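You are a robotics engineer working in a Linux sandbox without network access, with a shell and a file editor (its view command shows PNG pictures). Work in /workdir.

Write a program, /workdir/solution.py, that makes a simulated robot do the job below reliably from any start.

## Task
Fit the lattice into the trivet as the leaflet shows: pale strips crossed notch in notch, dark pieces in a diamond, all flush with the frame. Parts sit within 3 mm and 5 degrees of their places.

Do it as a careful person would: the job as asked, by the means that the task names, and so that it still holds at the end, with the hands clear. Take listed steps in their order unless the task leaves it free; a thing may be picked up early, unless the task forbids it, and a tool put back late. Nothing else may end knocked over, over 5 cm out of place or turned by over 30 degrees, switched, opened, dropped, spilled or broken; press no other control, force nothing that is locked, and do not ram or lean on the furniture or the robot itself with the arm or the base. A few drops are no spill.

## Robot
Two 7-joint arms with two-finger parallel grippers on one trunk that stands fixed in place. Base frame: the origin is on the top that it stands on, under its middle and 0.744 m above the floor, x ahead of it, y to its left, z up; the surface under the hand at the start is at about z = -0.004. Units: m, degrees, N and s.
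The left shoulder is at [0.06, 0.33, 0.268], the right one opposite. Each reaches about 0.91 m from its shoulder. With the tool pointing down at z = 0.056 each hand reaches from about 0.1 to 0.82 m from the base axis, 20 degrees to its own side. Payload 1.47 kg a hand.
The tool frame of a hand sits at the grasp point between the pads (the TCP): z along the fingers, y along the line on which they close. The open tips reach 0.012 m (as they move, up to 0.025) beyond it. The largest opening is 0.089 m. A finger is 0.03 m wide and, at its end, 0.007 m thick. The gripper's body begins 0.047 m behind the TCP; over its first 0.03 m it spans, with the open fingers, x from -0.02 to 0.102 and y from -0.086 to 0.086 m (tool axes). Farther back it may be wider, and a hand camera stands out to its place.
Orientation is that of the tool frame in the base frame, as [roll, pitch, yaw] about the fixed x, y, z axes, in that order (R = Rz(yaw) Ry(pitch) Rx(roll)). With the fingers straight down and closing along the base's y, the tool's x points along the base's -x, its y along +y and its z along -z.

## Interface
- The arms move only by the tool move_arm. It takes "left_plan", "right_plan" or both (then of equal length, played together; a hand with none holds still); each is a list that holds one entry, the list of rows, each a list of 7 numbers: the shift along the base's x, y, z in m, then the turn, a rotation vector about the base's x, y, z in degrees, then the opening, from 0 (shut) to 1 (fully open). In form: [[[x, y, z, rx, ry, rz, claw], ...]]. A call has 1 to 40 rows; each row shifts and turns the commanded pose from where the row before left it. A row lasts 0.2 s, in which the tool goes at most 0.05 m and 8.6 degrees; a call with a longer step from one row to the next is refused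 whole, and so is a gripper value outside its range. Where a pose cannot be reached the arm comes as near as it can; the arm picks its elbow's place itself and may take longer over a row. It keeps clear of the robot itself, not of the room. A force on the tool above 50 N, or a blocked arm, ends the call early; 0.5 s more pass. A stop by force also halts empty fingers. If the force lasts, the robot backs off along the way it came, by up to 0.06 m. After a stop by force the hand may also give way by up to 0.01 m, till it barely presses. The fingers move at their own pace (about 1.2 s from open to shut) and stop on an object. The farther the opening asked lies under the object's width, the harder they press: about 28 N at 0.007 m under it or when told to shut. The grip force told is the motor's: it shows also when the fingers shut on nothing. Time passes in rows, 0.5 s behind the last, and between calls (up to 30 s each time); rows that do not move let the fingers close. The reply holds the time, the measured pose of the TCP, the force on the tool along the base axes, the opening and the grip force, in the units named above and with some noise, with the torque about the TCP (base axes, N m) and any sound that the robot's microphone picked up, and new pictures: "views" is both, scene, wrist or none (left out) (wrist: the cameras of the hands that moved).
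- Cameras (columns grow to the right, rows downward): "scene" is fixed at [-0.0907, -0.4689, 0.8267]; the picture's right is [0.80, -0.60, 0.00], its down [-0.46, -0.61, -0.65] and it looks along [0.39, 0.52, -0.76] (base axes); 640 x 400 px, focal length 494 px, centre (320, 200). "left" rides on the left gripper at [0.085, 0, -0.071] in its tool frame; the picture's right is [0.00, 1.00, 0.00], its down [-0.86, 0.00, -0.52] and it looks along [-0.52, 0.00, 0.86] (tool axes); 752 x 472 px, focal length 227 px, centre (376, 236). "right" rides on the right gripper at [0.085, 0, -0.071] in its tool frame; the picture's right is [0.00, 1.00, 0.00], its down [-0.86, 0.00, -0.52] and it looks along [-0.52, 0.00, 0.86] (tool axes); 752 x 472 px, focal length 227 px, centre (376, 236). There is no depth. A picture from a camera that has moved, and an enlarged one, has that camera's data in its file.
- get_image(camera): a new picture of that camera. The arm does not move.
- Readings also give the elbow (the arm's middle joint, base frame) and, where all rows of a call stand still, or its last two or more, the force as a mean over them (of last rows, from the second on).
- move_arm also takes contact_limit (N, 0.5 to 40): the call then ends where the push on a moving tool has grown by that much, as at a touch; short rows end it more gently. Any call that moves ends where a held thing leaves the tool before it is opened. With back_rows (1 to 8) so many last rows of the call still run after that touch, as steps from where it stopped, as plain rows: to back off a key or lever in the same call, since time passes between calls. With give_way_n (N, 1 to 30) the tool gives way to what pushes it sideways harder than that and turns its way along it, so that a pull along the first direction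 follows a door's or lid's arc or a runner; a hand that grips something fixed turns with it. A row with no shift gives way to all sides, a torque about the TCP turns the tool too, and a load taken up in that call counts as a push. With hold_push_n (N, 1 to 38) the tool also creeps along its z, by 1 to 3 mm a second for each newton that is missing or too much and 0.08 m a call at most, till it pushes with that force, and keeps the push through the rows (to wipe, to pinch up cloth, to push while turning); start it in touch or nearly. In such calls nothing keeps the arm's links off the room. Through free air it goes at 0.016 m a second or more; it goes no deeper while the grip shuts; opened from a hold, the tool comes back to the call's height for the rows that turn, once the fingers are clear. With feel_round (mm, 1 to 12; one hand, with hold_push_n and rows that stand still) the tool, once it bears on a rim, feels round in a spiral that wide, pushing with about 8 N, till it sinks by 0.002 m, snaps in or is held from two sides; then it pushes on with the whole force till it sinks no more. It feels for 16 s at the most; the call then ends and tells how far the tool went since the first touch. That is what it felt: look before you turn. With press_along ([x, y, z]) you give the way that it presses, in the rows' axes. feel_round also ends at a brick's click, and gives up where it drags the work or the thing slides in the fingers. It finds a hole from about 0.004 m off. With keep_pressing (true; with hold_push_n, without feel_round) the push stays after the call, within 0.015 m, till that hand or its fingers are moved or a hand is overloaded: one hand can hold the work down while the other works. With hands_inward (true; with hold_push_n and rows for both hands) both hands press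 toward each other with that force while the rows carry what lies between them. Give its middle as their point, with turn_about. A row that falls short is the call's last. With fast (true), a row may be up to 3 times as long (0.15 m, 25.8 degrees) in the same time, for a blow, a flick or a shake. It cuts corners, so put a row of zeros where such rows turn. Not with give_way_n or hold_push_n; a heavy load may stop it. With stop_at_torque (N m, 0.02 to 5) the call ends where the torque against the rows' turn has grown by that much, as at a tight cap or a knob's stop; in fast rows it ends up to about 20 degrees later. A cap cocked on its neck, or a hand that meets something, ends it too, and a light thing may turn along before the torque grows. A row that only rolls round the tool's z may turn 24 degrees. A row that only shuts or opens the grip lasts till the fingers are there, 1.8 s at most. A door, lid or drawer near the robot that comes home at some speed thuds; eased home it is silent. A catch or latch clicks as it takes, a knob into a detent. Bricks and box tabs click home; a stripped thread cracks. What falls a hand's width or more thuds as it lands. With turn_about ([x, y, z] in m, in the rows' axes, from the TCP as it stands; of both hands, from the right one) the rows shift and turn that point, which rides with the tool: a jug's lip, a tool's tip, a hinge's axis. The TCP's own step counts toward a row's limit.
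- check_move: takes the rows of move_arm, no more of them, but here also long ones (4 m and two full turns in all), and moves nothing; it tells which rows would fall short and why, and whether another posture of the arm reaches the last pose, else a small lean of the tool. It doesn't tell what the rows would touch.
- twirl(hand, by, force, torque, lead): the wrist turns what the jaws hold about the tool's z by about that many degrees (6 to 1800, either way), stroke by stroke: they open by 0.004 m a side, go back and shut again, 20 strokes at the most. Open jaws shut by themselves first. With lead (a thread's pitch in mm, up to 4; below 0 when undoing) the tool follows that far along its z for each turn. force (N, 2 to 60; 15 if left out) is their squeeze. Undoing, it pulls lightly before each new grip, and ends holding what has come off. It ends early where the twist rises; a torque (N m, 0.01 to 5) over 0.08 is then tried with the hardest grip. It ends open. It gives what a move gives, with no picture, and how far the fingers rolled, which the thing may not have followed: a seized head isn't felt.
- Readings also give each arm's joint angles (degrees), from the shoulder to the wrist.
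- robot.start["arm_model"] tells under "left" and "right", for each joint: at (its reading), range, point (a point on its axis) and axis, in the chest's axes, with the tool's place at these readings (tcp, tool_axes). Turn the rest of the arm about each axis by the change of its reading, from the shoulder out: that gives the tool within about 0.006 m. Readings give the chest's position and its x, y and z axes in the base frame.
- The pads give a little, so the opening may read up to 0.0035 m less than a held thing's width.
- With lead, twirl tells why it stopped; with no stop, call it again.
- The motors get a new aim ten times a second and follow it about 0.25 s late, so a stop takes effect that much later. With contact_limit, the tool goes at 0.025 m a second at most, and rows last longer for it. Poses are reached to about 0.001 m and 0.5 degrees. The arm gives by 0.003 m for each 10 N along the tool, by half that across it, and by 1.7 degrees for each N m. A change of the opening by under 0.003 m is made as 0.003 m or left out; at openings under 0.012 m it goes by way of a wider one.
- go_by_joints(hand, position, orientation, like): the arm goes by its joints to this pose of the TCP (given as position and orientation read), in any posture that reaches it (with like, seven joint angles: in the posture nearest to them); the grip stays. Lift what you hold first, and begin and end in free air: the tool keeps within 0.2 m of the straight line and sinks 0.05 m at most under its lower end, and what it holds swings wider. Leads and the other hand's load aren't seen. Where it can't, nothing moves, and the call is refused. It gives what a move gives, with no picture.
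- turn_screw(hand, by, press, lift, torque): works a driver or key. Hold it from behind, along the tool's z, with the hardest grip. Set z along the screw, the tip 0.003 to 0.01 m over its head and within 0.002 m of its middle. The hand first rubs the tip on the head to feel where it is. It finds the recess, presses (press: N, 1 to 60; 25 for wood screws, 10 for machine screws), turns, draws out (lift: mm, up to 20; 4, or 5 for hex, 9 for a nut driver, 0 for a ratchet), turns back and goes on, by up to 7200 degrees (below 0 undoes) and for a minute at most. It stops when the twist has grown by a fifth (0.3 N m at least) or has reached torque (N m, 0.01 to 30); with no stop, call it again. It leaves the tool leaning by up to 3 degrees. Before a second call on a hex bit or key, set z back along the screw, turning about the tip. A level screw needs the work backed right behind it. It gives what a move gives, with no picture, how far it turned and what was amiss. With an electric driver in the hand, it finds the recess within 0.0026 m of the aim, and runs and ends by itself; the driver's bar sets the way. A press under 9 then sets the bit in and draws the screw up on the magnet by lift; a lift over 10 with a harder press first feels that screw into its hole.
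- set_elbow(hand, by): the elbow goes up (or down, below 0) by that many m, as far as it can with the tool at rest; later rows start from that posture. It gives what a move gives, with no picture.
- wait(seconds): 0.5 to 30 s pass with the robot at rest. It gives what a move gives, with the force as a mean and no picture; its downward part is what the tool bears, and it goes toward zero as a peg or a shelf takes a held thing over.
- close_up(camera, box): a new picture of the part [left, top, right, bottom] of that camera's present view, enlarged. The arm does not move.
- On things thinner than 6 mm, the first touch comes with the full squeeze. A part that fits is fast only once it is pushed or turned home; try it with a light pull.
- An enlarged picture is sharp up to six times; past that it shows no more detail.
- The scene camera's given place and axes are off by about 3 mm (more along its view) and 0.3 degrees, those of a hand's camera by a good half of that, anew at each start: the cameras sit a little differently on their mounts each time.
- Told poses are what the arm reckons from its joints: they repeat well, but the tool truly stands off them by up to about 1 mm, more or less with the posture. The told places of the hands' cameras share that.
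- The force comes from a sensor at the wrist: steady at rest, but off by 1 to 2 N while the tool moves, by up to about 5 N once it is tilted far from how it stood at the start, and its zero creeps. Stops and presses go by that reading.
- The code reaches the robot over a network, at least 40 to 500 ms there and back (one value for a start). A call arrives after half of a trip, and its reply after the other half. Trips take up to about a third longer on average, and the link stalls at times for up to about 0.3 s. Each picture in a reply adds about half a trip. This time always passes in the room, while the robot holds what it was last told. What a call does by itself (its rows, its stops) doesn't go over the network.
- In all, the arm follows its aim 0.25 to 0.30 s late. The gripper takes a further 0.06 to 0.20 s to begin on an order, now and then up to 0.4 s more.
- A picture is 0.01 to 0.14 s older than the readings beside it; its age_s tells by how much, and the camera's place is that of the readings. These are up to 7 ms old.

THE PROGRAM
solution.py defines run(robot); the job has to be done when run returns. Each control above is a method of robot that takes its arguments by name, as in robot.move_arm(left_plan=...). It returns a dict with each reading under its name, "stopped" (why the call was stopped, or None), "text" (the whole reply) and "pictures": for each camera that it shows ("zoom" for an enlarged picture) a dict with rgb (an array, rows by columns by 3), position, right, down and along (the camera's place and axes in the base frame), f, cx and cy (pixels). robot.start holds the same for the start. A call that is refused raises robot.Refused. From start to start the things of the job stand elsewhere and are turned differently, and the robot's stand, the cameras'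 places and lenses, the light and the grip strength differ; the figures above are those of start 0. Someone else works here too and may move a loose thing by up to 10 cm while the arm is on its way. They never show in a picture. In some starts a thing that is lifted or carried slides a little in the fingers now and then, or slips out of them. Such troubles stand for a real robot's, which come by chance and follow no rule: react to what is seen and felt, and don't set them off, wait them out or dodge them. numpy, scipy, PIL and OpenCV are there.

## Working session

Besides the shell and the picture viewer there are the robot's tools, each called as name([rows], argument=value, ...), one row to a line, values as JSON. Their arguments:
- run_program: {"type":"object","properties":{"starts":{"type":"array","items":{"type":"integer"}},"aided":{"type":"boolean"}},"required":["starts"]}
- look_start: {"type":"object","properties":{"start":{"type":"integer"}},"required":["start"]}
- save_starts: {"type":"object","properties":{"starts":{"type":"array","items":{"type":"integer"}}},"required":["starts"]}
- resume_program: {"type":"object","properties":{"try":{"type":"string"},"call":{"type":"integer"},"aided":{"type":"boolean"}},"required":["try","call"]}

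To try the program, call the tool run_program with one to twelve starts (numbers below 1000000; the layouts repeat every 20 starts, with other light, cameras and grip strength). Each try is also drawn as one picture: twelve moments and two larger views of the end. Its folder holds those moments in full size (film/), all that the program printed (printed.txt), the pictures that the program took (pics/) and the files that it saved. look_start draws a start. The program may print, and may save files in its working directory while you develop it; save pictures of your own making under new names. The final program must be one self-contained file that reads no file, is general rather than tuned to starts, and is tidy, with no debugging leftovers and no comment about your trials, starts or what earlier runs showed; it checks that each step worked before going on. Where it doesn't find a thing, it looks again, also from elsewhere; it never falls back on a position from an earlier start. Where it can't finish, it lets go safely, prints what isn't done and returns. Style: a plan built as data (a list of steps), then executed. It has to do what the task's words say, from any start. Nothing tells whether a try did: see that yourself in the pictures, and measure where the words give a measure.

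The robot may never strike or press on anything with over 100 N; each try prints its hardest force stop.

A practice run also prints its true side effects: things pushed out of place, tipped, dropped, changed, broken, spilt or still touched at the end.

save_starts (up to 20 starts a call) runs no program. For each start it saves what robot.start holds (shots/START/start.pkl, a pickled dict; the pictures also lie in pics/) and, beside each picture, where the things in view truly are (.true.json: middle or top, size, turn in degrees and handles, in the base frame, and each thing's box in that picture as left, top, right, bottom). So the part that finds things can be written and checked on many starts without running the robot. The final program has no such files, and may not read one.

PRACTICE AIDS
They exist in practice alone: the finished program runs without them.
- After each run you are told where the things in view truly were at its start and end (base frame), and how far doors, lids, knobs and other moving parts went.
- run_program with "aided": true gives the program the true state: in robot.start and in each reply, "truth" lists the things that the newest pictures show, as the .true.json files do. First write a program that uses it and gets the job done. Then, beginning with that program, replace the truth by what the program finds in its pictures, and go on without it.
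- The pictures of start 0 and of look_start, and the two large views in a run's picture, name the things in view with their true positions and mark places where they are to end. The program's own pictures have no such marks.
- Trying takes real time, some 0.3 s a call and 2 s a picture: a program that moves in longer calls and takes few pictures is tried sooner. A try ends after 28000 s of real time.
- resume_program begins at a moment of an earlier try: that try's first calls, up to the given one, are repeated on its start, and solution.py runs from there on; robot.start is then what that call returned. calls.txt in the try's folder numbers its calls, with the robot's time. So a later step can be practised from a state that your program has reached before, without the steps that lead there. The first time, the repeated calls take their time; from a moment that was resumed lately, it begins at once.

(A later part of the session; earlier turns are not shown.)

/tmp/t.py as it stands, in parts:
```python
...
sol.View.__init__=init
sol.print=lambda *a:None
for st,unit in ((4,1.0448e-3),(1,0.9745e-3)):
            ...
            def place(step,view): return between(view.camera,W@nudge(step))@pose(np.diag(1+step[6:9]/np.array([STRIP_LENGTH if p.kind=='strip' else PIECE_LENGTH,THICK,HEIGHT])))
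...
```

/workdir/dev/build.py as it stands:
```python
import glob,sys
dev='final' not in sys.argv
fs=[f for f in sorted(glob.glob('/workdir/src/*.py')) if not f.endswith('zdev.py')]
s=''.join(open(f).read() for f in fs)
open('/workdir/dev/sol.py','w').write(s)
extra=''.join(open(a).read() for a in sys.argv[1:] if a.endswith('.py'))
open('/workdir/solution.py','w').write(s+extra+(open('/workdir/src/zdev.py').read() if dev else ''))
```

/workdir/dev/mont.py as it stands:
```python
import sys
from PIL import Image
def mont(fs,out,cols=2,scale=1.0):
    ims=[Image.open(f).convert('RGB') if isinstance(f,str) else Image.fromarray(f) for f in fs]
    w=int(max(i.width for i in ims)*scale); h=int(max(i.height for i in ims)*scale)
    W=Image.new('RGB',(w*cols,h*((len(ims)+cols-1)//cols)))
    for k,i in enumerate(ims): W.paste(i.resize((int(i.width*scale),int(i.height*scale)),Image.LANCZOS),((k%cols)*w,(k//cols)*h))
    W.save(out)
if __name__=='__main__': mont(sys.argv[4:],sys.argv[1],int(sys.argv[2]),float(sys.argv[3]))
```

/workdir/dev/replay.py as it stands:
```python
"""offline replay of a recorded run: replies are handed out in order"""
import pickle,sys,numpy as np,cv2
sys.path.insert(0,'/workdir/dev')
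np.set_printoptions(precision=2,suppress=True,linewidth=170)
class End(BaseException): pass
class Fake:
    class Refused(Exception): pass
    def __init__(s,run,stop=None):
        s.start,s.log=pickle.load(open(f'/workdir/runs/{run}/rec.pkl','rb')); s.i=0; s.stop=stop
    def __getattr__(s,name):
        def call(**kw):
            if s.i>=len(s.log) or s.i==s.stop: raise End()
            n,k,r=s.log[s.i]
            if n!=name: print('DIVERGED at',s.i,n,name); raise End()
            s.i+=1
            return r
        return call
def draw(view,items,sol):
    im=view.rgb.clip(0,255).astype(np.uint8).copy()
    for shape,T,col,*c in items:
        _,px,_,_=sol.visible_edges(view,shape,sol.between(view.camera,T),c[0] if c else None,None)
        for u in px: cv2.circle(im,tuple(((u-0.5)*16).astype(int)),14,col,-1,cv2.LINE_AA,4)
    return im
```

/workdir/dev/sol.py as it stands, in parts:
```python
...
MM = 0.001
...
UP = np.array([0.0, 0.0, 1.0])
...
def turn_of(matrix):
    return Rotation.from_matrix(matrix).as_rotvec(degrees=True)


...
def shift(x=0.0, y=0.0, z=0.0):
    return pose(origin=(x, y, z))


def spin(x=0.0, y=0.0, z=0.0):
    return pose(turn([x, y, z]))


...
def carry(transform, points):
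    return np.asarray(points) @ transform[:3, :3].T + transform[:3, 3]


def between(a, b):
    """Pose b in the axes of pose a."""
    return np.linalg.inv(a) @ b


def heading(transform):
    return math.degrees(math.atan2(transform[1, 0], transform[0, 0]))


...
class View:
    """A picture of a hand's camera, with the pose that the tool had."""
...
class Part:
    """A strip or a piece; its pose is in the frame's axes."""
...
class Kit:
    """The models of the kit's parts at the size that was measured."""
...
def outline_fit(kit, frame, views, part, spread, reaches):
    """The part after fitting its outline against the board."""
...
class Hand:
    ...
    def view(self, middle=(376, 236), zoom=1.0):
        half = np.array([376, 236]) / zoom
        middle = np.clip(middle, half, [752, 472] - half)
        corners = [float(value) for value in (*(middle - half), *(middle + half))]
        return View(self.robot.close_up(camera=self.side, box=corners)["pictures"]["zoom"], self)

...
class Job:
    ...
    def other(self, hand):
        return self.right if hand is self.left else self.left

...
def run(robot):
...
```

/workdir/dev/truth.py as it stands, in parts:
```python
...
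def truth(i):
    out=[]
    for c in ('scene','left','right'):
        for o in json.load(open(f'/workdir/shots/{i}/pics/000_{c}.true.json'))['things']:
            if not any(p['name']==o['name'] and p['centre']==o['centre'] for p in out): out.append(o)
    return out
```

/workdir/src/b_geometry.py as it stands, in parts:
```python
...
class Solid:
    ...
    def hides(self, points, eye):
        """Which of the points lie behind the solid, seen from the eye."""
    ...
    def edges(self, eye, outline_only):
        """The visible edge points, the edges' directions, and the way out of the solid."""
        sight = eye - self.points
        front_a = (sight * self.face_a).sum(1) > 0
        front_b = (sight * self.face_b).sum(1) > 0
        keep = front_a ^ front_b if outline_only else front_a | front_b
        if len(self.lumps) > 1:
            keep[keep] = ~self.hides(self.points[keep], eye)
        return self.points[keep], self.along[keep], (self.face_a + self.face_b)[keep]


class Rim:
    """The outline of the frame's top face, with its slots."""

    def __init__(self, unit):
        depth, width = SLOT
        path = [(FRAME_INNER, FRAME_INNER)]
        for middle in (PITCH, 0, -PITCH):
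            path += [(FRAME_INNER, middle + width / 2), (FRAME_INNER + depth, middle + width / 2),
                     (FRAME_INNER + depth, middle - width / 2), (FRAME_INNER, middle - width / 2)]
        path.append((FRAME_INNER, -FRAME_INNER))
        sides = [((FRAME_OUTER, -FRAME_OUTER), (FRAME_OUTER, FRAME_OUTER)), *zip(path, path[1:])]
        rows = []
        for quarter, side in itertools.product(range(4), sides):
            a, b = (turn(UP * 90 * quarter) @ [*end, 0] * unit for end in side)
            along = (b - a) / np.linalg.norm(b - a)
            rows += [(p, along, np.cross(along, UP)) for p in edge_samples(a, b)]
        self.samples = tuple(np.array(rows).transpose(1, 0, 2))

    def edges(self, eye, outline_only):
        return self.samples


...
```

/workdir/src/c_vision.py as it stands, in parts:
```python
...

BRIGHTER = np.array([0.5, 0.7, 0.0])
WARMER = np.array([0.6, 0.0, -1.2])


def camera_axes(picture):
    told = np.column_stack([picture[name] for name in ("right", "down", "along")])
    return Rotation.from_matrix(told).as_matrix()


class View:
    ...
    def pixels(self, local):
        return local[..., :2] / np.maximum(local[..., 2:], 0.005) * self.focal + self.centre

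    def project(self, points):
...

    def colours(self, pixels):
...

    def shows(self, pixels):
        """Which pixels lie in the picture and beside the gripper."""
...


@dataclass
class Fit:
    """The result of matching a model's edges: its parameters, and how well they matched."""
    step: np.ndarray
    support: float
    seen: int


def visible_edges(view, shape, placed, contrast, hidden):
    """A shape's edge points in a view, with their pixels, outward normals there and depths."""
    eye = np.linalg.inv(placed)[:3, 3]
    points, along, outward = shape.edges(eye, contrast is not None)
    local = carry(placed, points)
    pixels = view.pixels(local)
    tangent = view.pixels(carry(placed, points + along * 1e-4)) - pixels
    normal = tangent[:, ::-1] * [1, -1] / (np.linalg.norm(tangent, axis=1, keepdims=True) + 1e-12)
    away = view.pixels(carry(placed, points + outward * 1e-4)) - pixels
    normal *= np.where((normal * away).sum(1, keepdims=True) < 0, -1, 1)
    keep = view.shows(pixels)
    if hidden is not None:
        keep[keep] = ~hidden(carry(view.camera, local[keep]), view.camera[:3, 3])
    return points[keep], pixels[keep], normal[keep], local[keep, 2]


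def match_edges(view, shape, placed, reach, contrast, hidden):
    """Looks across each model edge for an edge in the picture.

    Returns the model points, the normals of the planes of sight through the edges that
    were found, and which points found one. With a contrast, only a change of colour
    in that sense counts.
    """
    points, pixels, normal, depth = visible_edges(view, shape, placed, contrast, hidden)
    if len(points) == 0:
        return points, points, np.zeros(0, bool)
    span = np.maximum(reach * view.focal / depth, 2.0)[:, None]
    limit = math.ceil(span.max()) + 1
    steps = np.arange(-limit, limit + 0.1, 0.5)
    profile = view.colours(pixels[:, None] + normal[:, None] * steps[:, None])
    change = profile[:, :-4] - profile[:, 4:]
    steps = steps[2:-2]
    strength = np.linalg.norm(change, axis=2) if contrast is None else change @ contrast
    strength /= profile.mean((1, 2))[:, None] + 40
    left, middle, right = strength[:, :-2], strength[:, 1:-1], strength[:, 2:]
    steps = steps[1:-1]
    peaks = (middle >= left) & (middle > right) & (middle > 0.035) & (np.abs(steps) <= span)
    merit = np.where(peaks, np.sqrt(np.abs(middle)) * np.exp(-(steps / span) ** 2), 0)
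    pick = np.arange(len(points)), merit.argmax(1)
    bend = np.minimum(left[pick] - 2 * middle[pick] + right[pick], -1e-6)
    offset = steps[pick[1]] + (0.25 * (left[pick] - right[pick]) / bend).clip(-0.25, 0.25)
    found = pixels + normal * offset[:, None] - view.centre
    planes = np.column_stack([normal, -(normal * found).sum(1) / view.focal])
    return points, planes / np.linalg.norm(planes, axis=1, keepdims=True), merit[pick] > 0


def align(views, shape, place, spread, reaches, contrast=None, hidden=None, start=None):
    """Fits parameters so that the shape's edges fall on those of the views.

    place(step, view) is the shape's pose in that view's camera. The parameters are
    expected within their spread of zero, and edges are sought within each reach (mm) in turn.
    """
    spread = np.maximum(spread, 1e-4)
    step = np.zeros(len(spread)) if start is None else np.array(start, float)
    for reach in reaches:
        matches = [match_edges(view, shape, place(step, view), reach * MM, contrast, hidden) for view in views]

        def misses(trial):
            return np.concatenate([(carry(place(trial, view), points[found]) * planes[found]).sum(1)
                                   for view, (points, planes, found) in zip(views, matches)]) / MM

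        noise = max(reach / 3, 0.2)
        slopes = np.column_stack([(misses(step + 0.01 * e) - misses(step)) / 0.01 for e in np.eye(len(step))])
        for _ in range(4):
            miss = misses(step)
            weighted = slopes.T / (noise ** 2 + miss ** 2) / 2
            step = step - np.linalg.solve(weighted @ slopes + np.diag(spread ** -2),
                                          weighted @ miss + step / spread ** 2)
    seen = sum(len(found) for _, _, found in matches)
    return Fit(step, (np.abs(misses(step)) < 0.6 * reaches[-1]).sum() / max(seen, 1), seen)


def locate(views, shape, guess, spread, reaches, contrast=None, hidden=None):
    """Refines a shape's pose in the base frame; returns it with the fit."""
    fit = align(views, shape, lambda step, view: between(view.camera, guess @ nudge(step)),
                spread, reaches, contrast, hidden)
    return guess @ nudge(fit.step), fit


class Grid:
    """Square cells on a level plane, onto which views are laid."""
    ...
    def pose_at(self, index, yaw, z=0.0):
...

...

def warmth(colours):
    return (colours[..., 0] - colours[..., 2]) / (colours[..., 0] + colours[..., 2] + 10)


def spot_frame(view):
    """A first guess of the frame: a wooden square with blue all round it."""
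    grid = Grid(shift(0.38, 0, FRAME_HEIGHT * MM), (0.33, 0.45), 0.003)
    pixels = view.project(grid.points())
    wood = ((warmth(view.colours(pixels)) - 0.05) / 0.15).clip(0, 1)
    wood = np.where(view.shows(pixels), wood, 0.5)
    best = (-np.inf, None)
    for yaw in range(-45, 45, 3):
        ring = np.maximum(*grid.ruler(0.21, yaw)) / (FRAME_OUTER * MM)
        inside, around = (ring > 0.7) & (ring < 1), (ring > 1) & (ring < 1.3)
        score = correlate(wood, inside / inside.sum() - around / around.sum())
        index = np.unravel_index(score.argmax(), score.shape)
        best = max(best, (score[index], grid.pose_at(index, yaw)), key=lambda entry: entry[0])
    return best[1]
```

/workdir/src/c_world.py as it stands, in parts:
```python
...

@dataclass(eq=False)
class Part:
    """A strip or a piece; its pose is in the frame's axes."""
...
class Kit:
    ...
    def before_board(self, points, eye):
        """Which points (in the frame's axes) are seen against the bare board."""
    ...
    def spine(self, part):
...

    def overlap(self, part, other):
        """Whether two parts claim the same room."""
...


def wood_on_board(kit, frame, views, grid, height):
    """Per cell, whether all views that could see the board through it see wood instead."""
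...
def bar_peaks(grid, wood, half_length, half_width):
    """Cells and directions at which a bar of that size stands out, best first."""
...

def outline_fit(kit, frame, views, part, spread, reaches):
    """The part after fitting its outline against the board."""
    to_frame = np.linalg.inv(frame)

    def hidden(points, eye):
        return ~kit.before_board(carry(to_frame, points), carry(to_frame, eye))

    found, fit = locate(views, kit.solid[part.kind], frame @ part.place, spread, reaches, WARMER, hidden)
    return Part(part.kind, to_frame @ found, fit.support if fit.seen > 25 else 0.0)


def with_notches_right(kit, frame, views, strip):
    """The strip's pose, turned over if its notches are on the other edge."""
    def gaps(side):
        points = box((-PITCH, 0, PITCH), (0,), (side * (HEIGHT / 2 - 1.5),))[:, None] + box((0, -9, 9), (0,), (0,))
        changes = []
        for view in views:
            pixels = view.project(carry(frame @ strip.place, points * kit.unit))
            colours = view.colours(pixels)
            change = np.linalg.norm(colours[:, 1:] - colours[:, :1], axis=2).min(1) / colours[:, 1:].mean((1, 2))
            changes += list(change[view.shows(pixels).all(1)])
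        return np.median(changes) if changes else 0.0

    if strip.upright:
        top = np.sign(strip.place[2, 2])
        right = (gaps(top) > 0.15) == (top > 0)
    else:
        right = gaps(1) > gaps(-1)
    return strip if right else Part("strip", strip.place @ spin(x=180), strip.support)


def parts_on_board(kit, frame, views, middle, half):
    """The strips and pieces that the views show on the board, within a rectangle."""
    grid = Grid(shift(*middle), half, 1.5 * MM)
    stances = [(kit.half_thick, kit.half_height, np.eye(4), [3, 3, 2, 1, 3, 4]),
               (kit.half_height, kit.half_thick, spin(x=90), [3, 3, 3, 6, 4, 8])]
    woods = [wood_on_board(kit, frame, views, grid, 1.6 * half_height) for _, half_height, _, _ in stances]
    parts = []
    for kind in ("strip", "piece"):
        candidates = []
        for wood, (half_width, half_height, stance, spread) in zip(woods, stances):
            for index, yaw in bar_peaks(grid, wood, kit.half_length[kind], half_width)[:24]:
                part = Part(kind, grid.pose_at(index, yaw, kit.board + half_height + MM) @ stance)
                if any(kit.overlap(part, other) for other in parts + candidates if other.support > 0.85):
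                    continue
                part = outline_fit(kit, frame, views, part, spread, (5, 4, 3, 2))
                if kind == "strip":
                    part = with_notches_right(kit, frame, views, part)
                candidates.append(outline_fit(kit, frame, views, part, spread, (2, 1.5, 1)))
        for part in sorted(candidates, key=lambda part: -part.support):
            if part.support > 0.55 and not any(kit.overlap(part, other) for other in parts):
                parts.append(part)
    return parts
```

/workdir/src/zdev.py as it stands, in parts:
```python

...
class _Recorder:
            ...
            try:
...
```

View /tmp/m.png

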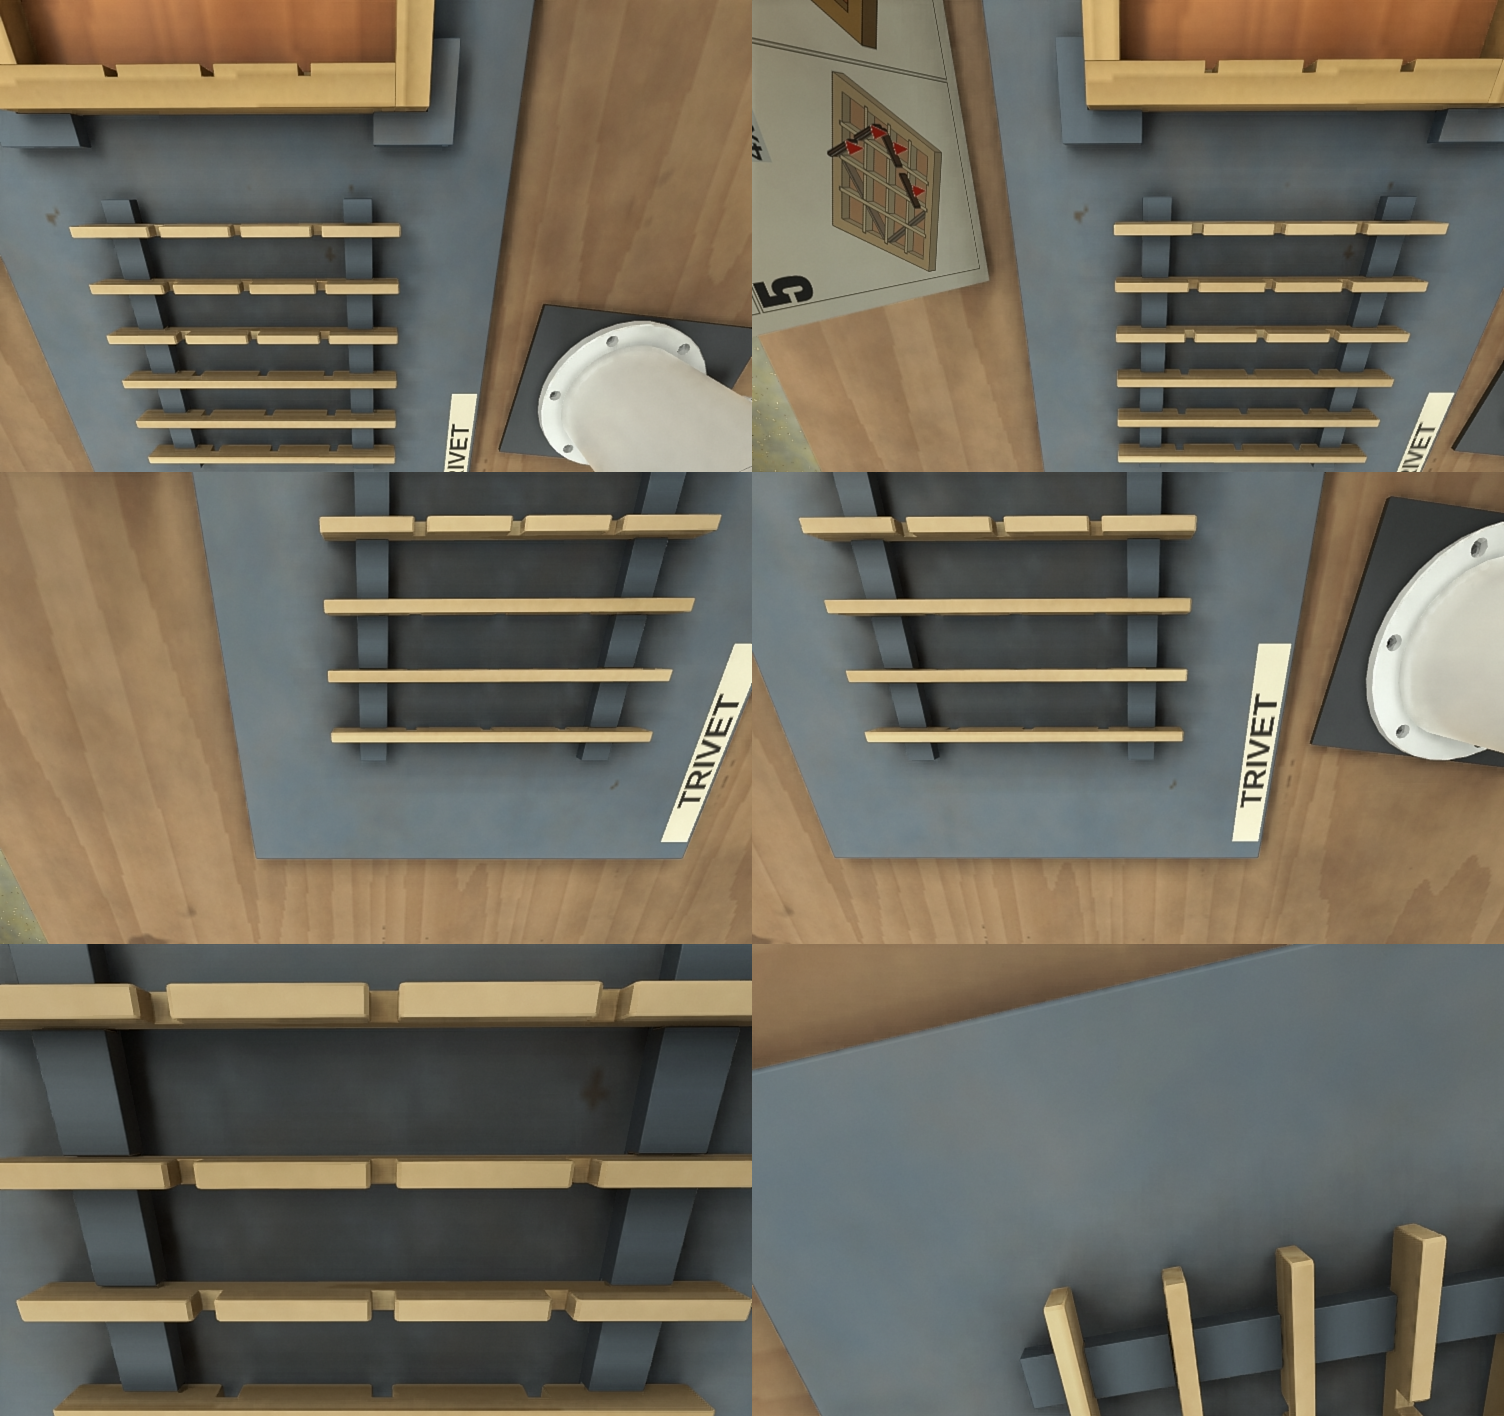

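```bash
cd /workdir && python3 - <<'E'
import re
s=open('src/c_vision.py').read()
s=s.replace('''BRIGHTER = np.array([0.5, 0.7, 0.0])
WARMER = np.array([0.6, 0.0, -1.2])

''','''def warmth(colours):
    return (colours[..., 0] - colours[..., 2]) / (colours[..., 0] + colours[..., 2] + 10)


def warmer(inside, outside):
    """How much an edge looks like wood before the blue board."""
    return (warmth(inside) - warmth(outside) - 0.05) / 2


def brighter(inside, outside):
    """How much an edge looks like a lit top beside something darker."""
    return (inside - outside) @ [0.5, 0.7, 0.0] / ((inside + outside).mean(-1) / 2 + 40)

''')
s=s.replace('''def warmth(colours):
    return (colours[..., 0] - colours[..., 2]) / (colours[..., 0] + colours[..., 2] + 10)


def spot_frame''','def spot_frame')
old=s[s.index("    limit = math.ceil(span.max()) + 1"):s.index("    pick = np.arange(len(points))")]
new='''    limit = math.ceil(span.max()) + 2
    steps = np.arange(-limit, limit + 0.1, 0.5)
    profile = view.colours(pixels[:, None] + normal[:, None] * steps[:, None])
    change = np.linalg.norm(profile[:, :-4] - profile[:, 4:], axis=2) / (profile.mean((1, 2))[:, None] + 40)
    left, middle, right = change[:, :-2], change[:, 1:-1], change[:, 2:]
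    steps = steps[3:-3]
    strength = middle if contrast is None else contrast(profile[:, :-6], profile[:, 6:])
    peaks = (middle >= left) & (middle > right) & (strength > 0.035) & (np.abs(steps) <= span)
    merit = np.where(peaks, np.sqrt(np.abs(strength)) * np.exp(-(steps / span) ** 2), 0)
'''
s=s.replace(old,new)
open('src/c_vision.py','w').write(s)
for f in ('src/c_world.py','src/e_job.py'):
    s=open(f).read().replace('WARMER','warmer').replace('BRIGHTER','brighter'); open(f,'w').write(s)
s=open('/tmp/t.py').read().replace('WARMER','warmer').replace("sol.print=lambda *a:None","")
open('dev/t_parts.py','w').write(s)
E
python3 dev/build.py && python3 dev/t_parts.py
```

```text
find [ 1.77 -2.12  6.31  0.   -0.   -2.7   4.16] 1.0
cal [-1.29 -2.89 -0.73 -0.   -0.   -0.08  0.34  1.29 -2.48  0.08  0.    0.08] 1.0
rise 0.003113130845247787 0.0010450721102616396 [0.38 0.06 0.03] 6.226018779185168
find [ 5.35 -5.45  6.17 -0.    0.    0.17  4.23] 1.0
cal [-2.02  1.5  -0.49  0.   -0.   -0.15  0.22  1.92  0.91 -0.1   0.07  0.14] 0.98
rise 0.002913995835060499 0.0010446152126840178 [0.37 0.06 0.03] 6.014361683059618
time 5.1
strip 0.73 [ 1.26 -0.17  0.35] 0.2 tilt 179.4 180 z 11.2 dims [-0.22 -0.33  0.97]
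time 3.4
piece 0.96 [ 0.65 -0.31  1.61] -0.7 tilt 0.9 0 z 10.6 dims [ 0.13 -0.25  0.3 ]
piece 0.84 [-0.08  0.37  1.  ] -0.3 tilt 1.0 0 z 10.0 dims [-0.18  0.27  0.94]
piece 0.84 [0.48 0.72 1.05] -0.3 tilt 87.6 92 z 8.2 dims [ 0.34 -0.62  0.08]
piece 0.79 [ 0.33 -0.2   0.79] -0.4 tilt 90.1 90 z 3.1 dims [-0.58  1.03 -0.21]
piece 0.74 [-0.67 -0.39  0.69] -0.4 tilt 3.5 3 z 11.6 dims [-0.13 -0.16 -0.16]
piece 0.74 [0.08 0.04 1.52] -0.0 tilt 90.0 90 z 3.8 dims [-0.74  0.29  0.35]
piece 0.73 [-0.09 -0.86  0.39] 0.1 tilt 0.3 0 z 9.4 dims [-0.21 -0.17  0.1 ]
piece 0.69 [ 0.29 -0.34  1.23] -0.4 tilt 0.3 0 z 12.2 dims [ 0.3  -0.03 -0.23]
find [-0.2  -1.28  8.63 -0.    0.    0.25 -2.92] 1.0
cal [-0.29  0.09 -0.47 -0.   -0.   -0.1   0.31  1.1  -0.88 -0.21 -0.12  0.07] 0.98
rise -0.0001609099811087089 0.0009738021830178563 [0.32 0.01 0.03] -5.853051231964304
find [-1.74  0.09  4.1  -0.    0.    0.26 -2.38] 1.0
cal [-1.9  -0.91  0.18  0.   -0.   -0.27  0.06  1.91 -0.82 -0.1  -0.04  0.29] 0.97
rise 0.0031177062380634453 0.0009767485141266015 [0.32 0.01 0.03] -6.0019087219985945
time 4.6
strip 0.63 [ 0.13 -1.12  0.39] 0.2 tilt 179.1 180 z 12.1 dims [-0.93 -0.21  0.78]
time 3.2
piece 0.96 [-102.48   58.08    4.08] -81.4 tilt 0.2 0 z 14.4 dims [ 0.54 -0.1  -0.04]
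piece 0.81 [0.12 0.15 0.71] -0.3 tilt 0.6 0 z 11.0 dims [-0.56 -0.41  0.06]
piece 0.75 [ 0.28 -0.62  2.01] 0.2 tilt 0.8 0 z 12.3 dims [-0.25 -0.12  0.36]
piece 0.74 [ 1.07 -0.06  1.51] -0.5 tilt 0.7 0 z 11.8 dims [ 0.62 -0.02 -1.12]
piece 0.72 [ 0.82 -0.35  1.95] 0.2 tilt 1.2 0 z 12.2 dims [-0.44 -0.15  0.11]
piece 0.7 [ 0.14 -0.86 -0.62] -0.1 tilt 0.8 0 z 9.6 dims [-0.22 -0.42  0.76]
piece 0.65 [0.76 0.67 1.03] -0.3 tilt 0.2 0 z 11.3 dims [-0.53  0.73 -1.22]
piece 0.57 [ 1.27 -0.13  1.73] 0.4 tilt 1.3 0 z 12.0 dims [-0.48  0.   -0.19]
piece 0.55 [ 0.87 -0.09  1.38] -0.5 tilt 1.3 0 z 11.7 dims [-0.77 -0.41  0.1 ]
```

```bash
cd /workdir && cat > /tmp/v.py <<'E'
import sys,time; sys.path.insert(0,'/workdir/dev')
from replay import *; import sol; from mont import mont; from truth import truth
from sol import *
views=[]
old=sol.View.__init__
def init(s,*a): old(s,*a); views.append(s)
sol.View.__init__=init
sol.print=lambda *a:None
st,unit=4,1.0448e-3
sol.run(Fake(f'009_start{st}'))
kit=Kit(unit); T=truth(st)
V=views[5:12]; fr=V[0].hand.frame
items=[]
for o in T:
    if o['name']=='notched strip':
        W=shift(*o['centre'])@spin(z=o['yaw'])@spin(x=o['tilt'])
        p=outline_fit(kit,fr,V[:5],Part('strip',between(fr,W)),[3,3,2,1,3,4],(2,1.5,1)); print(p.support,((fr@p.place)[:3,3]-o['centre'])*1e3,turn_of(between(W,fr@p.place)[:3,:3]))
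        items.append((kit.solid['strip'],fr@p.place,(255,0,0),warmer))
ims=[cv2.resize(draw(v,items,sol)[:,250:750],None,fx=1.5,fy=1.5) for v in (V[2],V[3])]
w=[cv2.resize(np.dstack([((warmth(v.rgb)+0.15)*500).clip(0,255).astype(np.uint8)]*3)[:,250:750],None,fx=1.5,fy=1.5) for v in (V[2],V[3])]
mont(ims+w,'/tmp/m.png',2)
E
python3 /tmp/v.py
```

```text
0.36024844720496896 [ 1.07 -0.72  0.82] [-0.78  0.1   0.27]
0.4960212201591512 [ 0.81 -1.31  0.85] [-1.15  0.04 -0.26]
0.5588235294117647 [ 1.23 -0.6   0.01] [-0.84 -0.03  0.19]
0.43107769423558895 [ 1.06 -0.39  0.88] [-1.65 -0.03 -0.28]
0.5240384615384616 [ 0.56 -1.08  0.82] [-0.14  0.04  0.23]
0.7181603773584906 [ 1.26 -0.18  0.36] [-0.57  0.12 -0.22]
```

View /tmp/m.png

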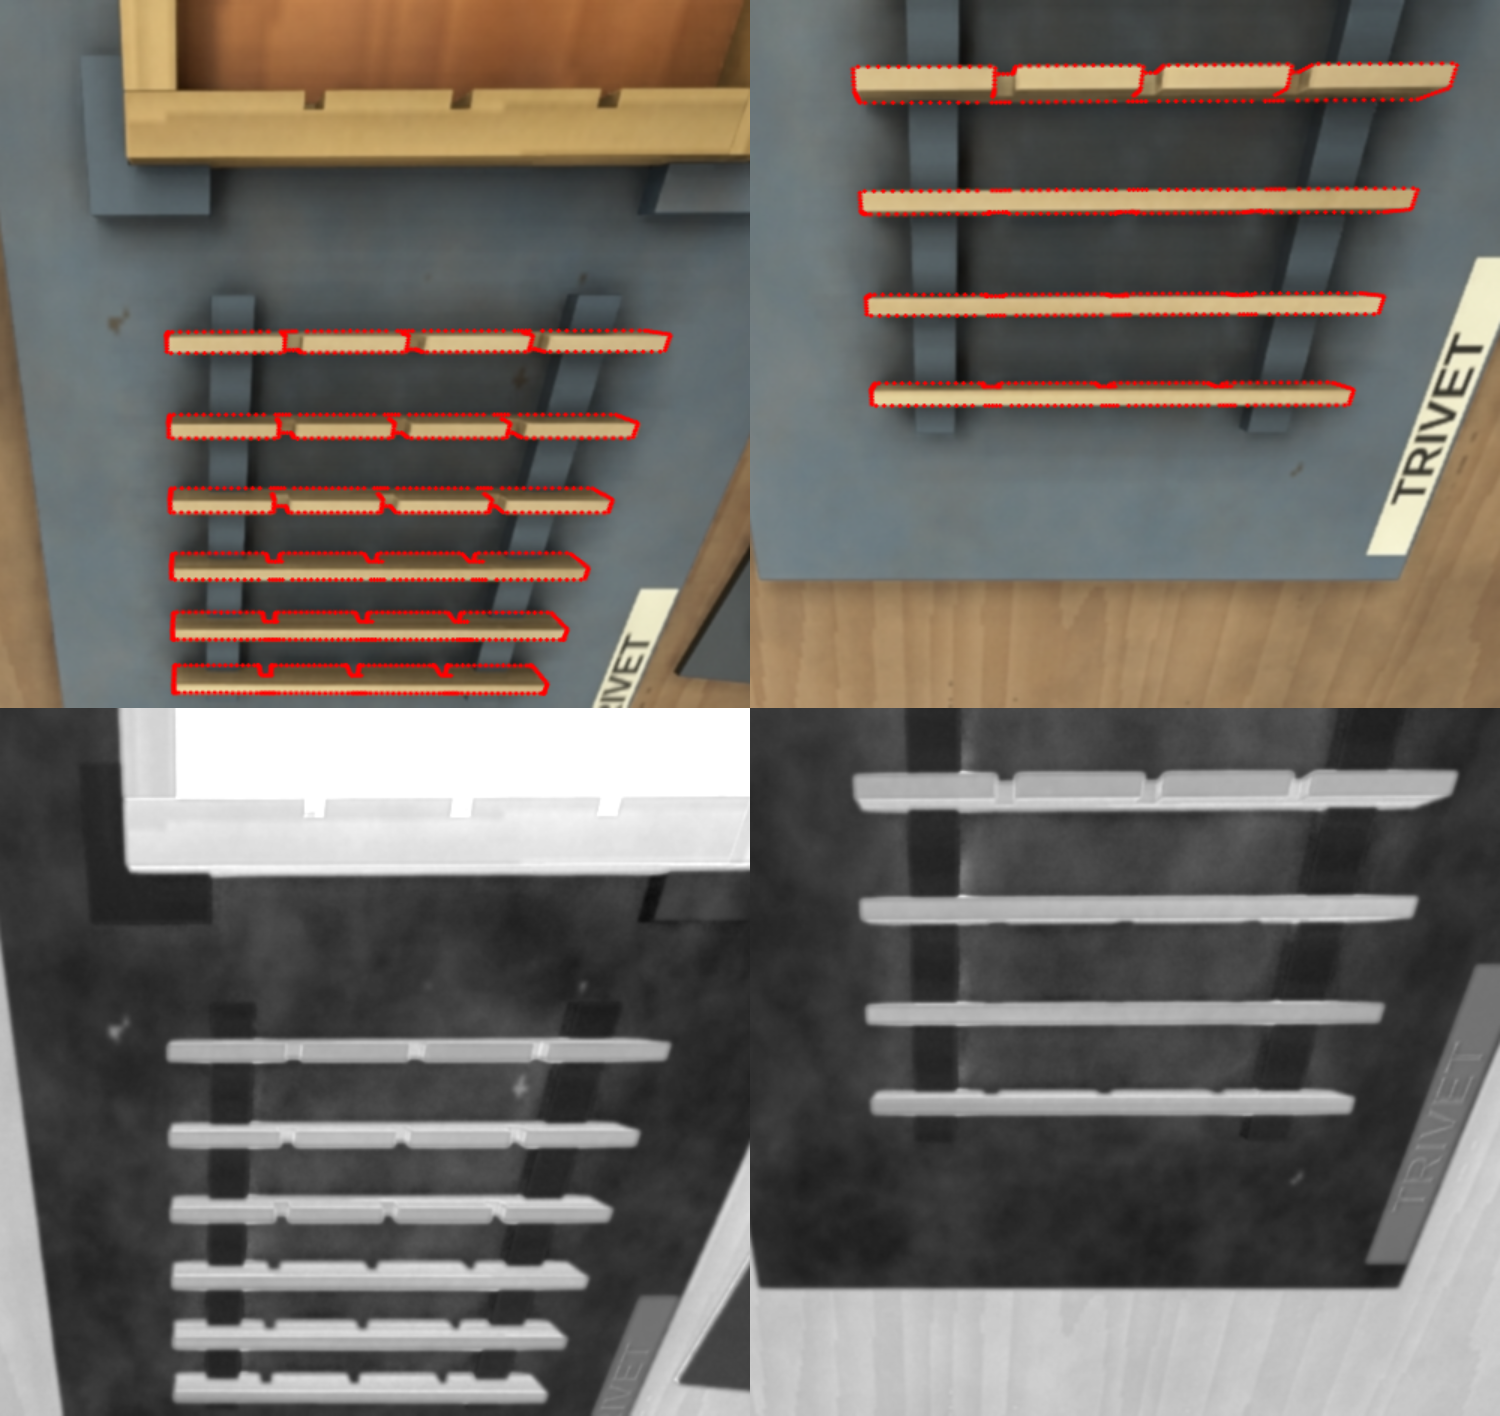

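```bash
cd /workdir && python3 - <<'E'
s=open('src/c_vision.py').read()
old=s[s.index("def warmer("):s.index("def camera_axes")]
new='''def warmer(profiles):
    """A level that is high on wood and low on the blue board, in light and shade alike."""
    return warmth(profiles) / 2


def brighter(profiles):
    """A level that is high on the frame's lit top."""
    return profiles @ [0.5, 0.7, 0.0] / (profiles.mean((1, 2))[:, None] + 40)


'''
s=s.replace(old,new)
old=s[s.index("    limit = math.ceil(span.max()) + 2"):s.index("    pick = np.arange(len(points))")]
new='''    limit = math.ceil(span.max()) + 1
    steps = np.arange(-limit, limit + 0.1, 0.5)
    profiles = view.colours(pixels[:, None] + normal[:, None] * steps[:, None])
    if contrast is None:
        strength = np.linalg.norm(profiles[:, :-4] - profiles[:, 4:], axis=2) / (profiles.mean((1, 2))[:, None] + 40)
    else:
        level = contrast(profiles)
        strength = level[:, :-4] - level[:, 4:]
    left, middle, right = strength[:, :-2], strength[:, 1:-1], strength[:, 2:]
    steps = steps[3:-3]
    peaks = (middle >= left) & (middle > right) & (middle > 0.03) & (np.abs(steps) <= span)
    merit = np.where(peaks, np.sqrt(np.abs(middle)) * np.exp(-(steps / span) ** 2), 0)
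'''
s=s.replace(old,new)
open('src/c_vision.py','w').write(s)
s=open('src/b_geometry.py').read()
old=s[s.index("        keep = front_a ^ front_b if outline_only"):s.index("class Rim")]
new='''        keep = front_a ^ front_b if outline_only else front_a | front_b
        points, along, sight = self.points[keep], self.along[keep], sight[keep]
        outward = np.cross(along, sight)
        outward *= np.sign((outward * (self.face_a + self.face_b)[keep]).sum(1, keepdims=True))
        outward /= np.linalg.norm(outward, axis=1, keepdims=True) + 1e-12
        keep = ~self.hides(points + outward * 0.3 * MM - sight if outline_only else points, eye)
        return points[keep], along[keep], outward[keep]


'''
s=s.replace(old,new)
open('src/b_geometry.py','w').write(s)
s=open('src/c_world.py').read()
s=s.replace("spread, (2, 1.5, 1))","spread, (2, 2, 1.5))")
open('src/c_world.py','w').write(s)
E
sed -i 's/^for st,unit/sol.print=lambda *a:None\nfor st,unit/' dev/t_parts.py; python3 dev/build.py && python3 dev/t_parts.py
```

```text
time 4.8
strip 0.88 [ 1.22 -0.2   1.12] 0.2 tilt 175.2 180 z 12.0 dims [ 0.26 -0.24  1.1 ]
strip 0.87 [ 1.04 -0.23  1.59] 0.3 tilt 174.6 180 z 12.4 dims [-0.   -0.35  1.81]
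strip 0.86 [ 0.88 -0.61  1.9 ] 0.2 tilt 4.4 0 z 12.7 dims [-0.35  0.3   1.91]
strip 0.84 [ 0.43 -0.91  3.18] 0.2 tilt 0.9 0 z 13.9 dims [-1.06  0.31  2.71]
strip 0.83 [ 1.13 -0.44 -0.08] 0.2 tilt 4.5 0 z 10.8 dims [ 0.3  -0.87  2.58]
strip 0.78 [ 0.64 -1.17  3.72] 0.3 tilt 178.2 180 z 14.4 dims [-0.84  0.24  0.31]
time 3.5
piece 0.99 [ 0.93 -0.63  0.58] -1.1 tilt 1.5 0 z 9.6 dims [-0.94 -0.21  0.71]
piece 0.99 [0.65 0.57 1.05] -0.2 tilt 83.6 92 z 8.2 dims [-0.23  0.09 -0.2 ]
piece 0.95 [0.09 0.21 1.3 ] -0.4 tilt 2.8 0 z 10.3 dims [-0.9  -0.38  0.35]
piece 0.86 [ 0.38 -0.1   0.94] -0.7 tilt 97.4 90 z 3.3 dims [-0.93  1.19 -0.41]
piece 0.85 [ 0.57 -0.32  0.53] -0.2 tilt 2.6 0 z 9.6 dims [-0.8  -0.54 -0.05]
piece 0.81 [ 0.16 -0.44  0.37] -0.5 tilt 1.8 3 z 11.3 dims [-0.31  0.06 -1.17]
piece 0.79 [0.39 0.13 1.33] 0.1 tilt 98.7 90 z 3.6 dims [-0.59  1.72 -0.56]
piece 0.73 [ 0.5  -0.08  1.51] -0.2 tilt 1.3 0 z 12.4 dims [-0.13 -0.35 -0.33]
time 3.8
strip 0.92 [ 0.33 -0.57  0.44] 0.1 tilt 5.1 0 z 12.1 dims [0.42 0.18 1.31]
strip 0.86 [ 0.65 -0.7   0.95] 0.1 tilt 174.9 180 z 12.7 dims [-0.19 -0.39  1.73]
strip 0.84 [ 0.95 -0.11  0.34] 0.2 tilt 4.0 0 z 12.0 dims [-0.09  0.07  1.9 ]
strip 0.78 [ 0.36 -0.38  3.6 ] -0.4 tilt 3.7 0 z 13.3 dims [-0.27  0.13 -0.07]
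strip 0.77 [ 0.28 -0.87  3.12] 0.2 tilt 178.3 180 z 14.9 dims [-0.95  0.21  3.29]
strip 0.72 [ 0.32 -0.39  4.25] 0.2 tilt 175.8 180 z 16.0 dims [-0.2   0.33 -0.3 ]
time 3.3
strip 0.66 [-23.97  63.36   2.76] 0.7 tilt 176.7 0 z 13.1 dims [ 0.15 -0.17 -1.66]
piece 0.88 [ 0.6  -0.6   2.26] 1.0 tilt 4.4 0 z 12.6 dims [-1.67  0.02  0.07]
piece 0.82 [0.33 0.19 1.53] 0.0 tilt 3.9 0 z 11.8 dims [-0.95 -0.54 -0.42]
piece 0.8 [2.12 0.29 2.84] 0.3 tilt 0.3 0 z 13.2 dims [-0.1   0.39 -1.73]
piece 0.78 [ 0.52 -1.31  0.82] -1.3 tilt 6.4 0 z 11.1 dims [-1.   -0.49  1.27]
piece 0.77 [1.6  0.32 2.16] -0.2 tilt 3.6 0 z 12.5 dims [-0.4   0.17 -1.37]
piece 0.77 [1.38 0.32 2.13] 1.2 tilt 4.7 0 z 12.4 dims [-1.68 -0.19 -0.52]
piece 0.75 [0.81 0.32 1.92] 0.5 tilt 4.6 0 z 12.2 dims [-0.97 -0.33 -0.84]
```

```bash
cd /workdir && P=runs/009_start1/pics; F=$(ls $P/*zoom.png | sed -n '19,24p'); python3 dev/mont.py /tmp/m.png 2 0.9 $F
```

```text
(no output)
```

View /tmp/m.png

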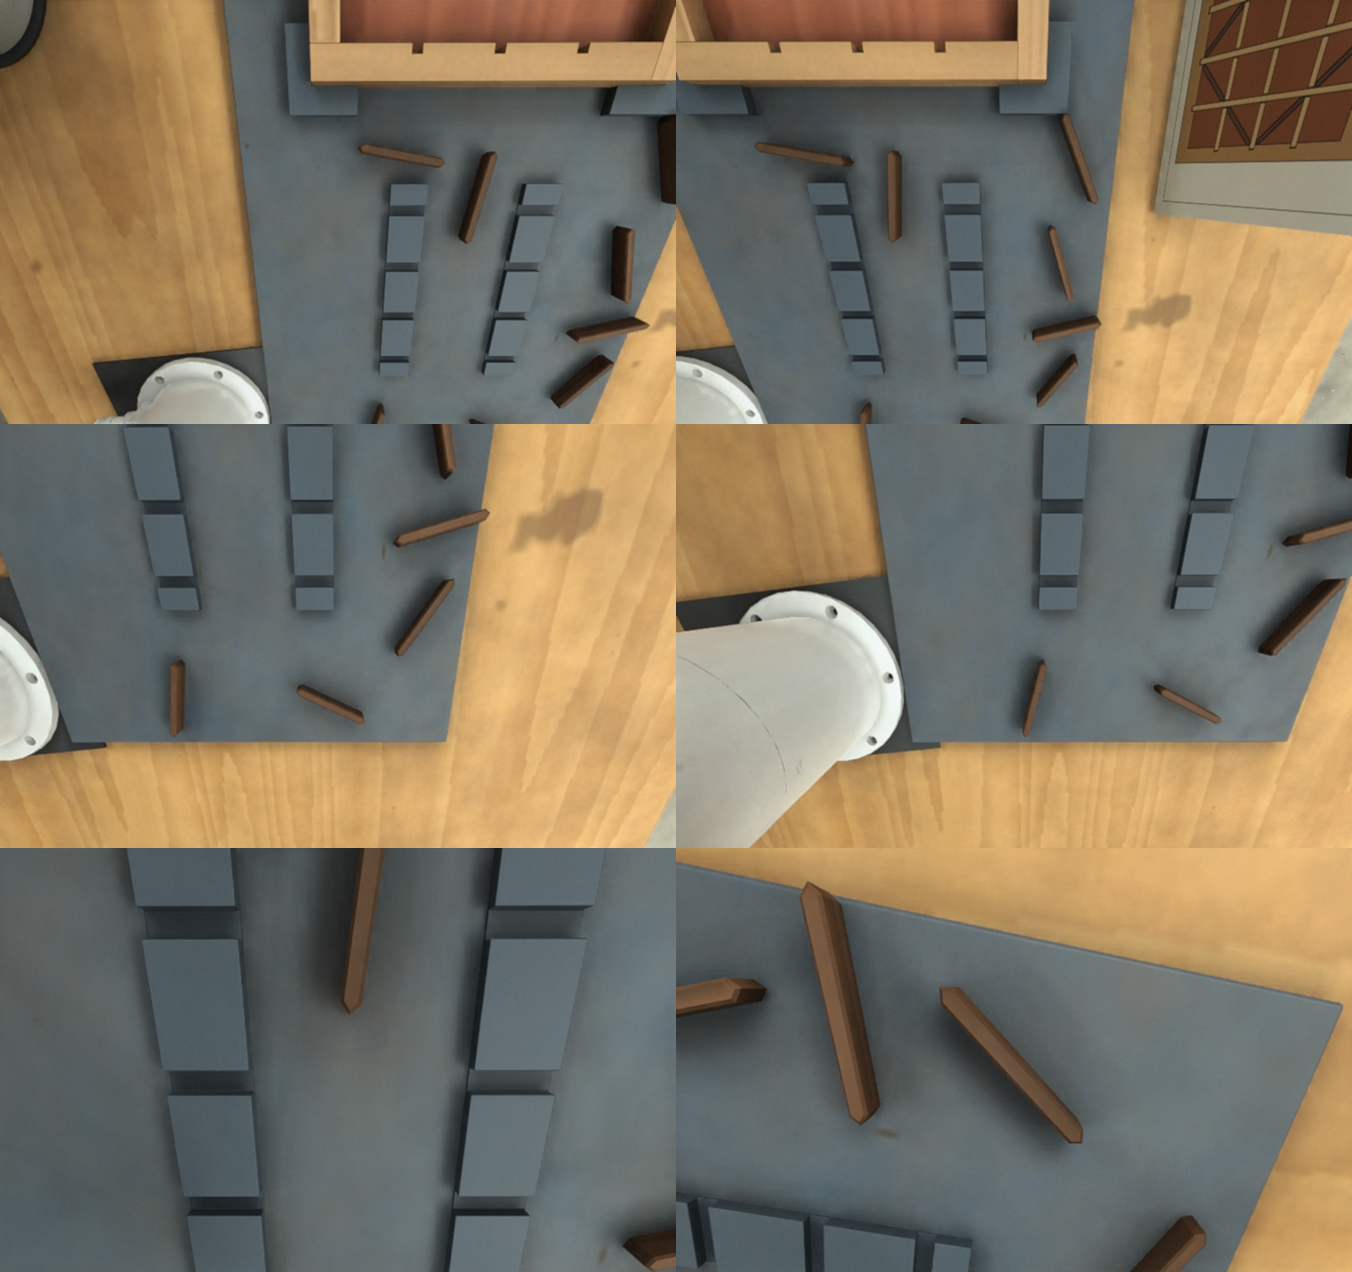

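```bash
cd /workdir && python3 - <<'E'
s=open('src/c_vision.py').read()
old=s[s.index("@dataclass\nclass Fit"):s.index("def visible_edges")]
new='''@dataclass
class Fit:
    """Fitted parameters, with the model's edge points in view and which of them matched."""
    step: np.ndarray
    points: np.ndarray
    matched: np.ndarray

    @property
    def support(self):
        return self.matched.sum() / max(len(self.matched), 25)

    def support_at_ends(self, half_length):
        """The support at the worse of a bar's ends; an end out of sight counts as fair."""
        ends = [self.matched[side * self.points[:, 0] > half_length - 4 * MM] for side in (-1, 1)]
        return min((end.sum() + 2.4) / (len(end) + 4) for end in ends)


'''
s=s.replace(old,new)
old=s[s.index("    seen = sum(len(found)"):s.index("def locate")]
new='''    matched = np.concatenate([found for _, _, found in matches])
    matched[matched] = np.abs(misses(step)) < 0.6 * reaches[-1]
    return Fit(step, np.vstack([points for points, _, _ in matches]), matched)


'''
s=s.replace(old,new)
open('src/c_vision.py','w').write(s)

s=open('src/c_world.py').read()
old=s[s.index("def outline_fit"):s.index("def with_notches_right")]
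new='''def outline_fit(kit, frame, views, part, reaches):
    """The part after fitting its outline against the board."""
    to_frame = np.linalg.inv(frame)

    def hidden(points, eye):
        return ~kit.before_board(carry(to_frame, points), carry(to_frame, eye))

    spread = [3, 3, 0.2, 0.1, 0.5, 4] if part.upright else [3, 2, 3, 2, 4, 6]
    found, fit = locate(views, kit.solid[part.kind], frame @ part.place, spread, reaches, warmer, hidden)
    support = min(fit.support, fit.support_at_ends(kit.half_length[part.kind]) + 0.15)
    return Part(part.kind, to_frame @ found, support)


def paleness(kit, frame, views, part):
    """How bright the part's top is against the board."""
    top = kit.spine(part) + UP * (kit.half_height if part.upright else kit.half_thick)
    ratios = []
    for view in views:
        pixels = view.project(carry(frame, top))
        sample = view.rgb[::8, ::8]
        board = sample[warmth(sample) < 0]
        if len(board) > 50:
            ratios += list(view.colours(pixels[None])[0, view.shows(pixels), 1] / np.percentile(board[:, 1], 75))
    return np.median(ratios) if ratios else np.nan


'''
s=s.replace(old,new)
old=s[s.index("def parts_on_board"):]
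new='''def parts_on_board(kit, frame, views, middle, half):
    """The strips and pieces that the views show on the board, within a rectangle."""
    grid = Grid(shift(*middle), half, 1.5 * MM)
    stances = [(kit.half_thick, kit.half_height, np.eye(4)), (kit.half_height, kit.half_thick, spin(x=90))]
    woods = [wood_on_board(kit, frame, views, grid, 1.6 * half_height) for _, half_height, _ in stances]
    parts = []
    for kind in ("strip", "piece"):
        candidates = []
        for wood, (half_width, half_height, stance) in zip(woods, stances):
            for index, yaw in bar_peaks(grid, wood, kit.half_length[kind], half_width)[:30]:
                part = Part(kind, grid.pose_at(index, yaw, kit.board + half_height + MM) @ stance)
                if any(kit.overlap(part, other) for other in parts + candidates if other.support > 0.85):
                    continue
                part = outline_fit(kit, frame, views, part, (5, 4, 3))
                part.paleness = paleness(kit, frame, views, part)
                if (part.paleness > PALE) != (kind == "strip"):
                    continue
                if kind == "strip":
                    part = with_notches_right(kit, frame, views, part)
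                candidates.append(outline_fit(kit, frame, views, part, (3, 2.5, 2.5)))
        for part in sorted(candidates, key=lambda part: -part.support):
            if part.support > 0.65 and not any(kit.overlap(part, other) for other in parts):
                parts.append(part)
    return parts
'''
s=s.replace(old,new)
s=s.replace("@dataclass(eq=False)\nclass Part","PALE = 1.1\n\n\n@dataclass(eq=False)\nclass Part")
open('src/c_world.py','w').write(s)
s=open('dev/t_parts.py').read()
s=s[:s.index("            def place(step,view)")]+"""            print(p.kind,round(p.support,2),(W[:3,3]-o['centre'])*1e3,round((heading(W)-o['yaw']+90)%180-90,1),'tilt',round(np.degrees(np.arccos(W[2,2])),1),o['tilt'],'z',round((p.place[2,3]-kit.board)/unit,1),'pale',round(paleness(kit,fr,V[:5],p),2))
"""
open('dev/t_parts.py','w').write(s)
E
python3 dev/build.py && python3 dev/t_parts.py
```

```text
time 3.5
strip 0.95 [ 0.47 -1.13  0.97] 0.2 tilt 0.1 0 z 11.8 pale 1.56
strip 0.93 [ 1.19 -0.    0.66] 0.2 tilt 179.7 180 z 11.5 pale 1.68
strip 0.93 [ 1.18 -0.52 -0.3 ] 0.2 tilt 0.2 0 z 10.6 pale 1.59
strip 0.89 [ 0.66 -1.24  0.76] 0.3 tilt 179.9 180 z 11.6 pale 1.53
strip 0.89 [ 1.01 -0.29  0.51] 0.3 tilt 179.7 180 z 11.4 pale 1.58
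strip 0.87 [ 0.83 -0.46  0.44] 0.2 tilt 0.2 0 z 11.3 pale 1.66
time 3.8
piece 1.0 [ 0.74 -0.36  1.54] -0.8 tilt 0.1 0 z 10.5 pale 0.72
piece 1.0 [0.72 0.57 1.13] -0.2 tilt 85.4 92 z 8.2 pale 0.59
piece 0.99 [0.08 0.21 1.58] -0.1 tilt 0.5 0 z 10.6 pale 0.71
piece 0.99 [ 0.04 -0.5   1.38] 0.2 tilt 0.1 0 z 10.4 pale 0.85
piece 0.98 [ 0.42 -0.19  0.87] -0.9 tilt 95.1 90 z 3.2 pale 0.71
piece 0.95 [ 0.59 -0.13  0.15] -0.1 tilt 0.0 0 z 11.1 pale 0.73
piece 0.91 [ 0.04 -0.61 -0.1 ] -0.8 tilt 0.5 3 z 10.9 pale 0.75
piece 0.87 [0.38 0.1  1.37] -0.1 tilt 96.1 90 z 3.7 pale 0.73
time 3.2
strip 0.96 [ 1.05 -0.38 -0.13] 0.2 tilt 0.2 0 z 11.6 pale 1.72
strip 0.95 [ 0.67 -0.52  0.19] 0.2 tilt 179.7 180 z 11.9 pale 1.85
strip 0.94 [ 0.47 -0.45 -0.44] 0.2 tilt 0.2 0 z 11.2 pale 1.78
strip 0.94 [ 0.27 -0.35  1.25] -0.5 tilt 0.1 0 z 10.9 pale 1.68
strip 0.92 [ 0.18 -1.04  0.17] 0.2 tilt 179.9 180 z 11.9 pale 1.69
strip 0.9 [ 0.38 -0.16 -0.17] 0.1 tilt 179.9 180 z 11.5 pale 1.77
time 4.7
piece 0.97 [-0.04 -0.44  0.7 ] 0.3 tilt 0.4 0 z 11.0 pale 0.72
piece 0.9 [ 0.57 -1.4   0.48] -0.8 tilt 0.7 0 z 10.7 pale 0.79
piece 0.88 [ 0.89 -0.97  0.8 ] 0.7 tilt 0.4 0 z 11.1 pale 0.81
piece 0.86 [1.21 0.18 0.58] -0.1 tilt 0.2 0 z 10.8 pale 0.67
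piece 0.75 [ 2.34 -0.05  0.72] 0.3 tilt 0.3 0 z 11.0 pale 0.85
piece 0.73 [ 0.68 -0.05  0.68] 0.8 tilt 0.2 0 z 11.0 pale 0.74
```

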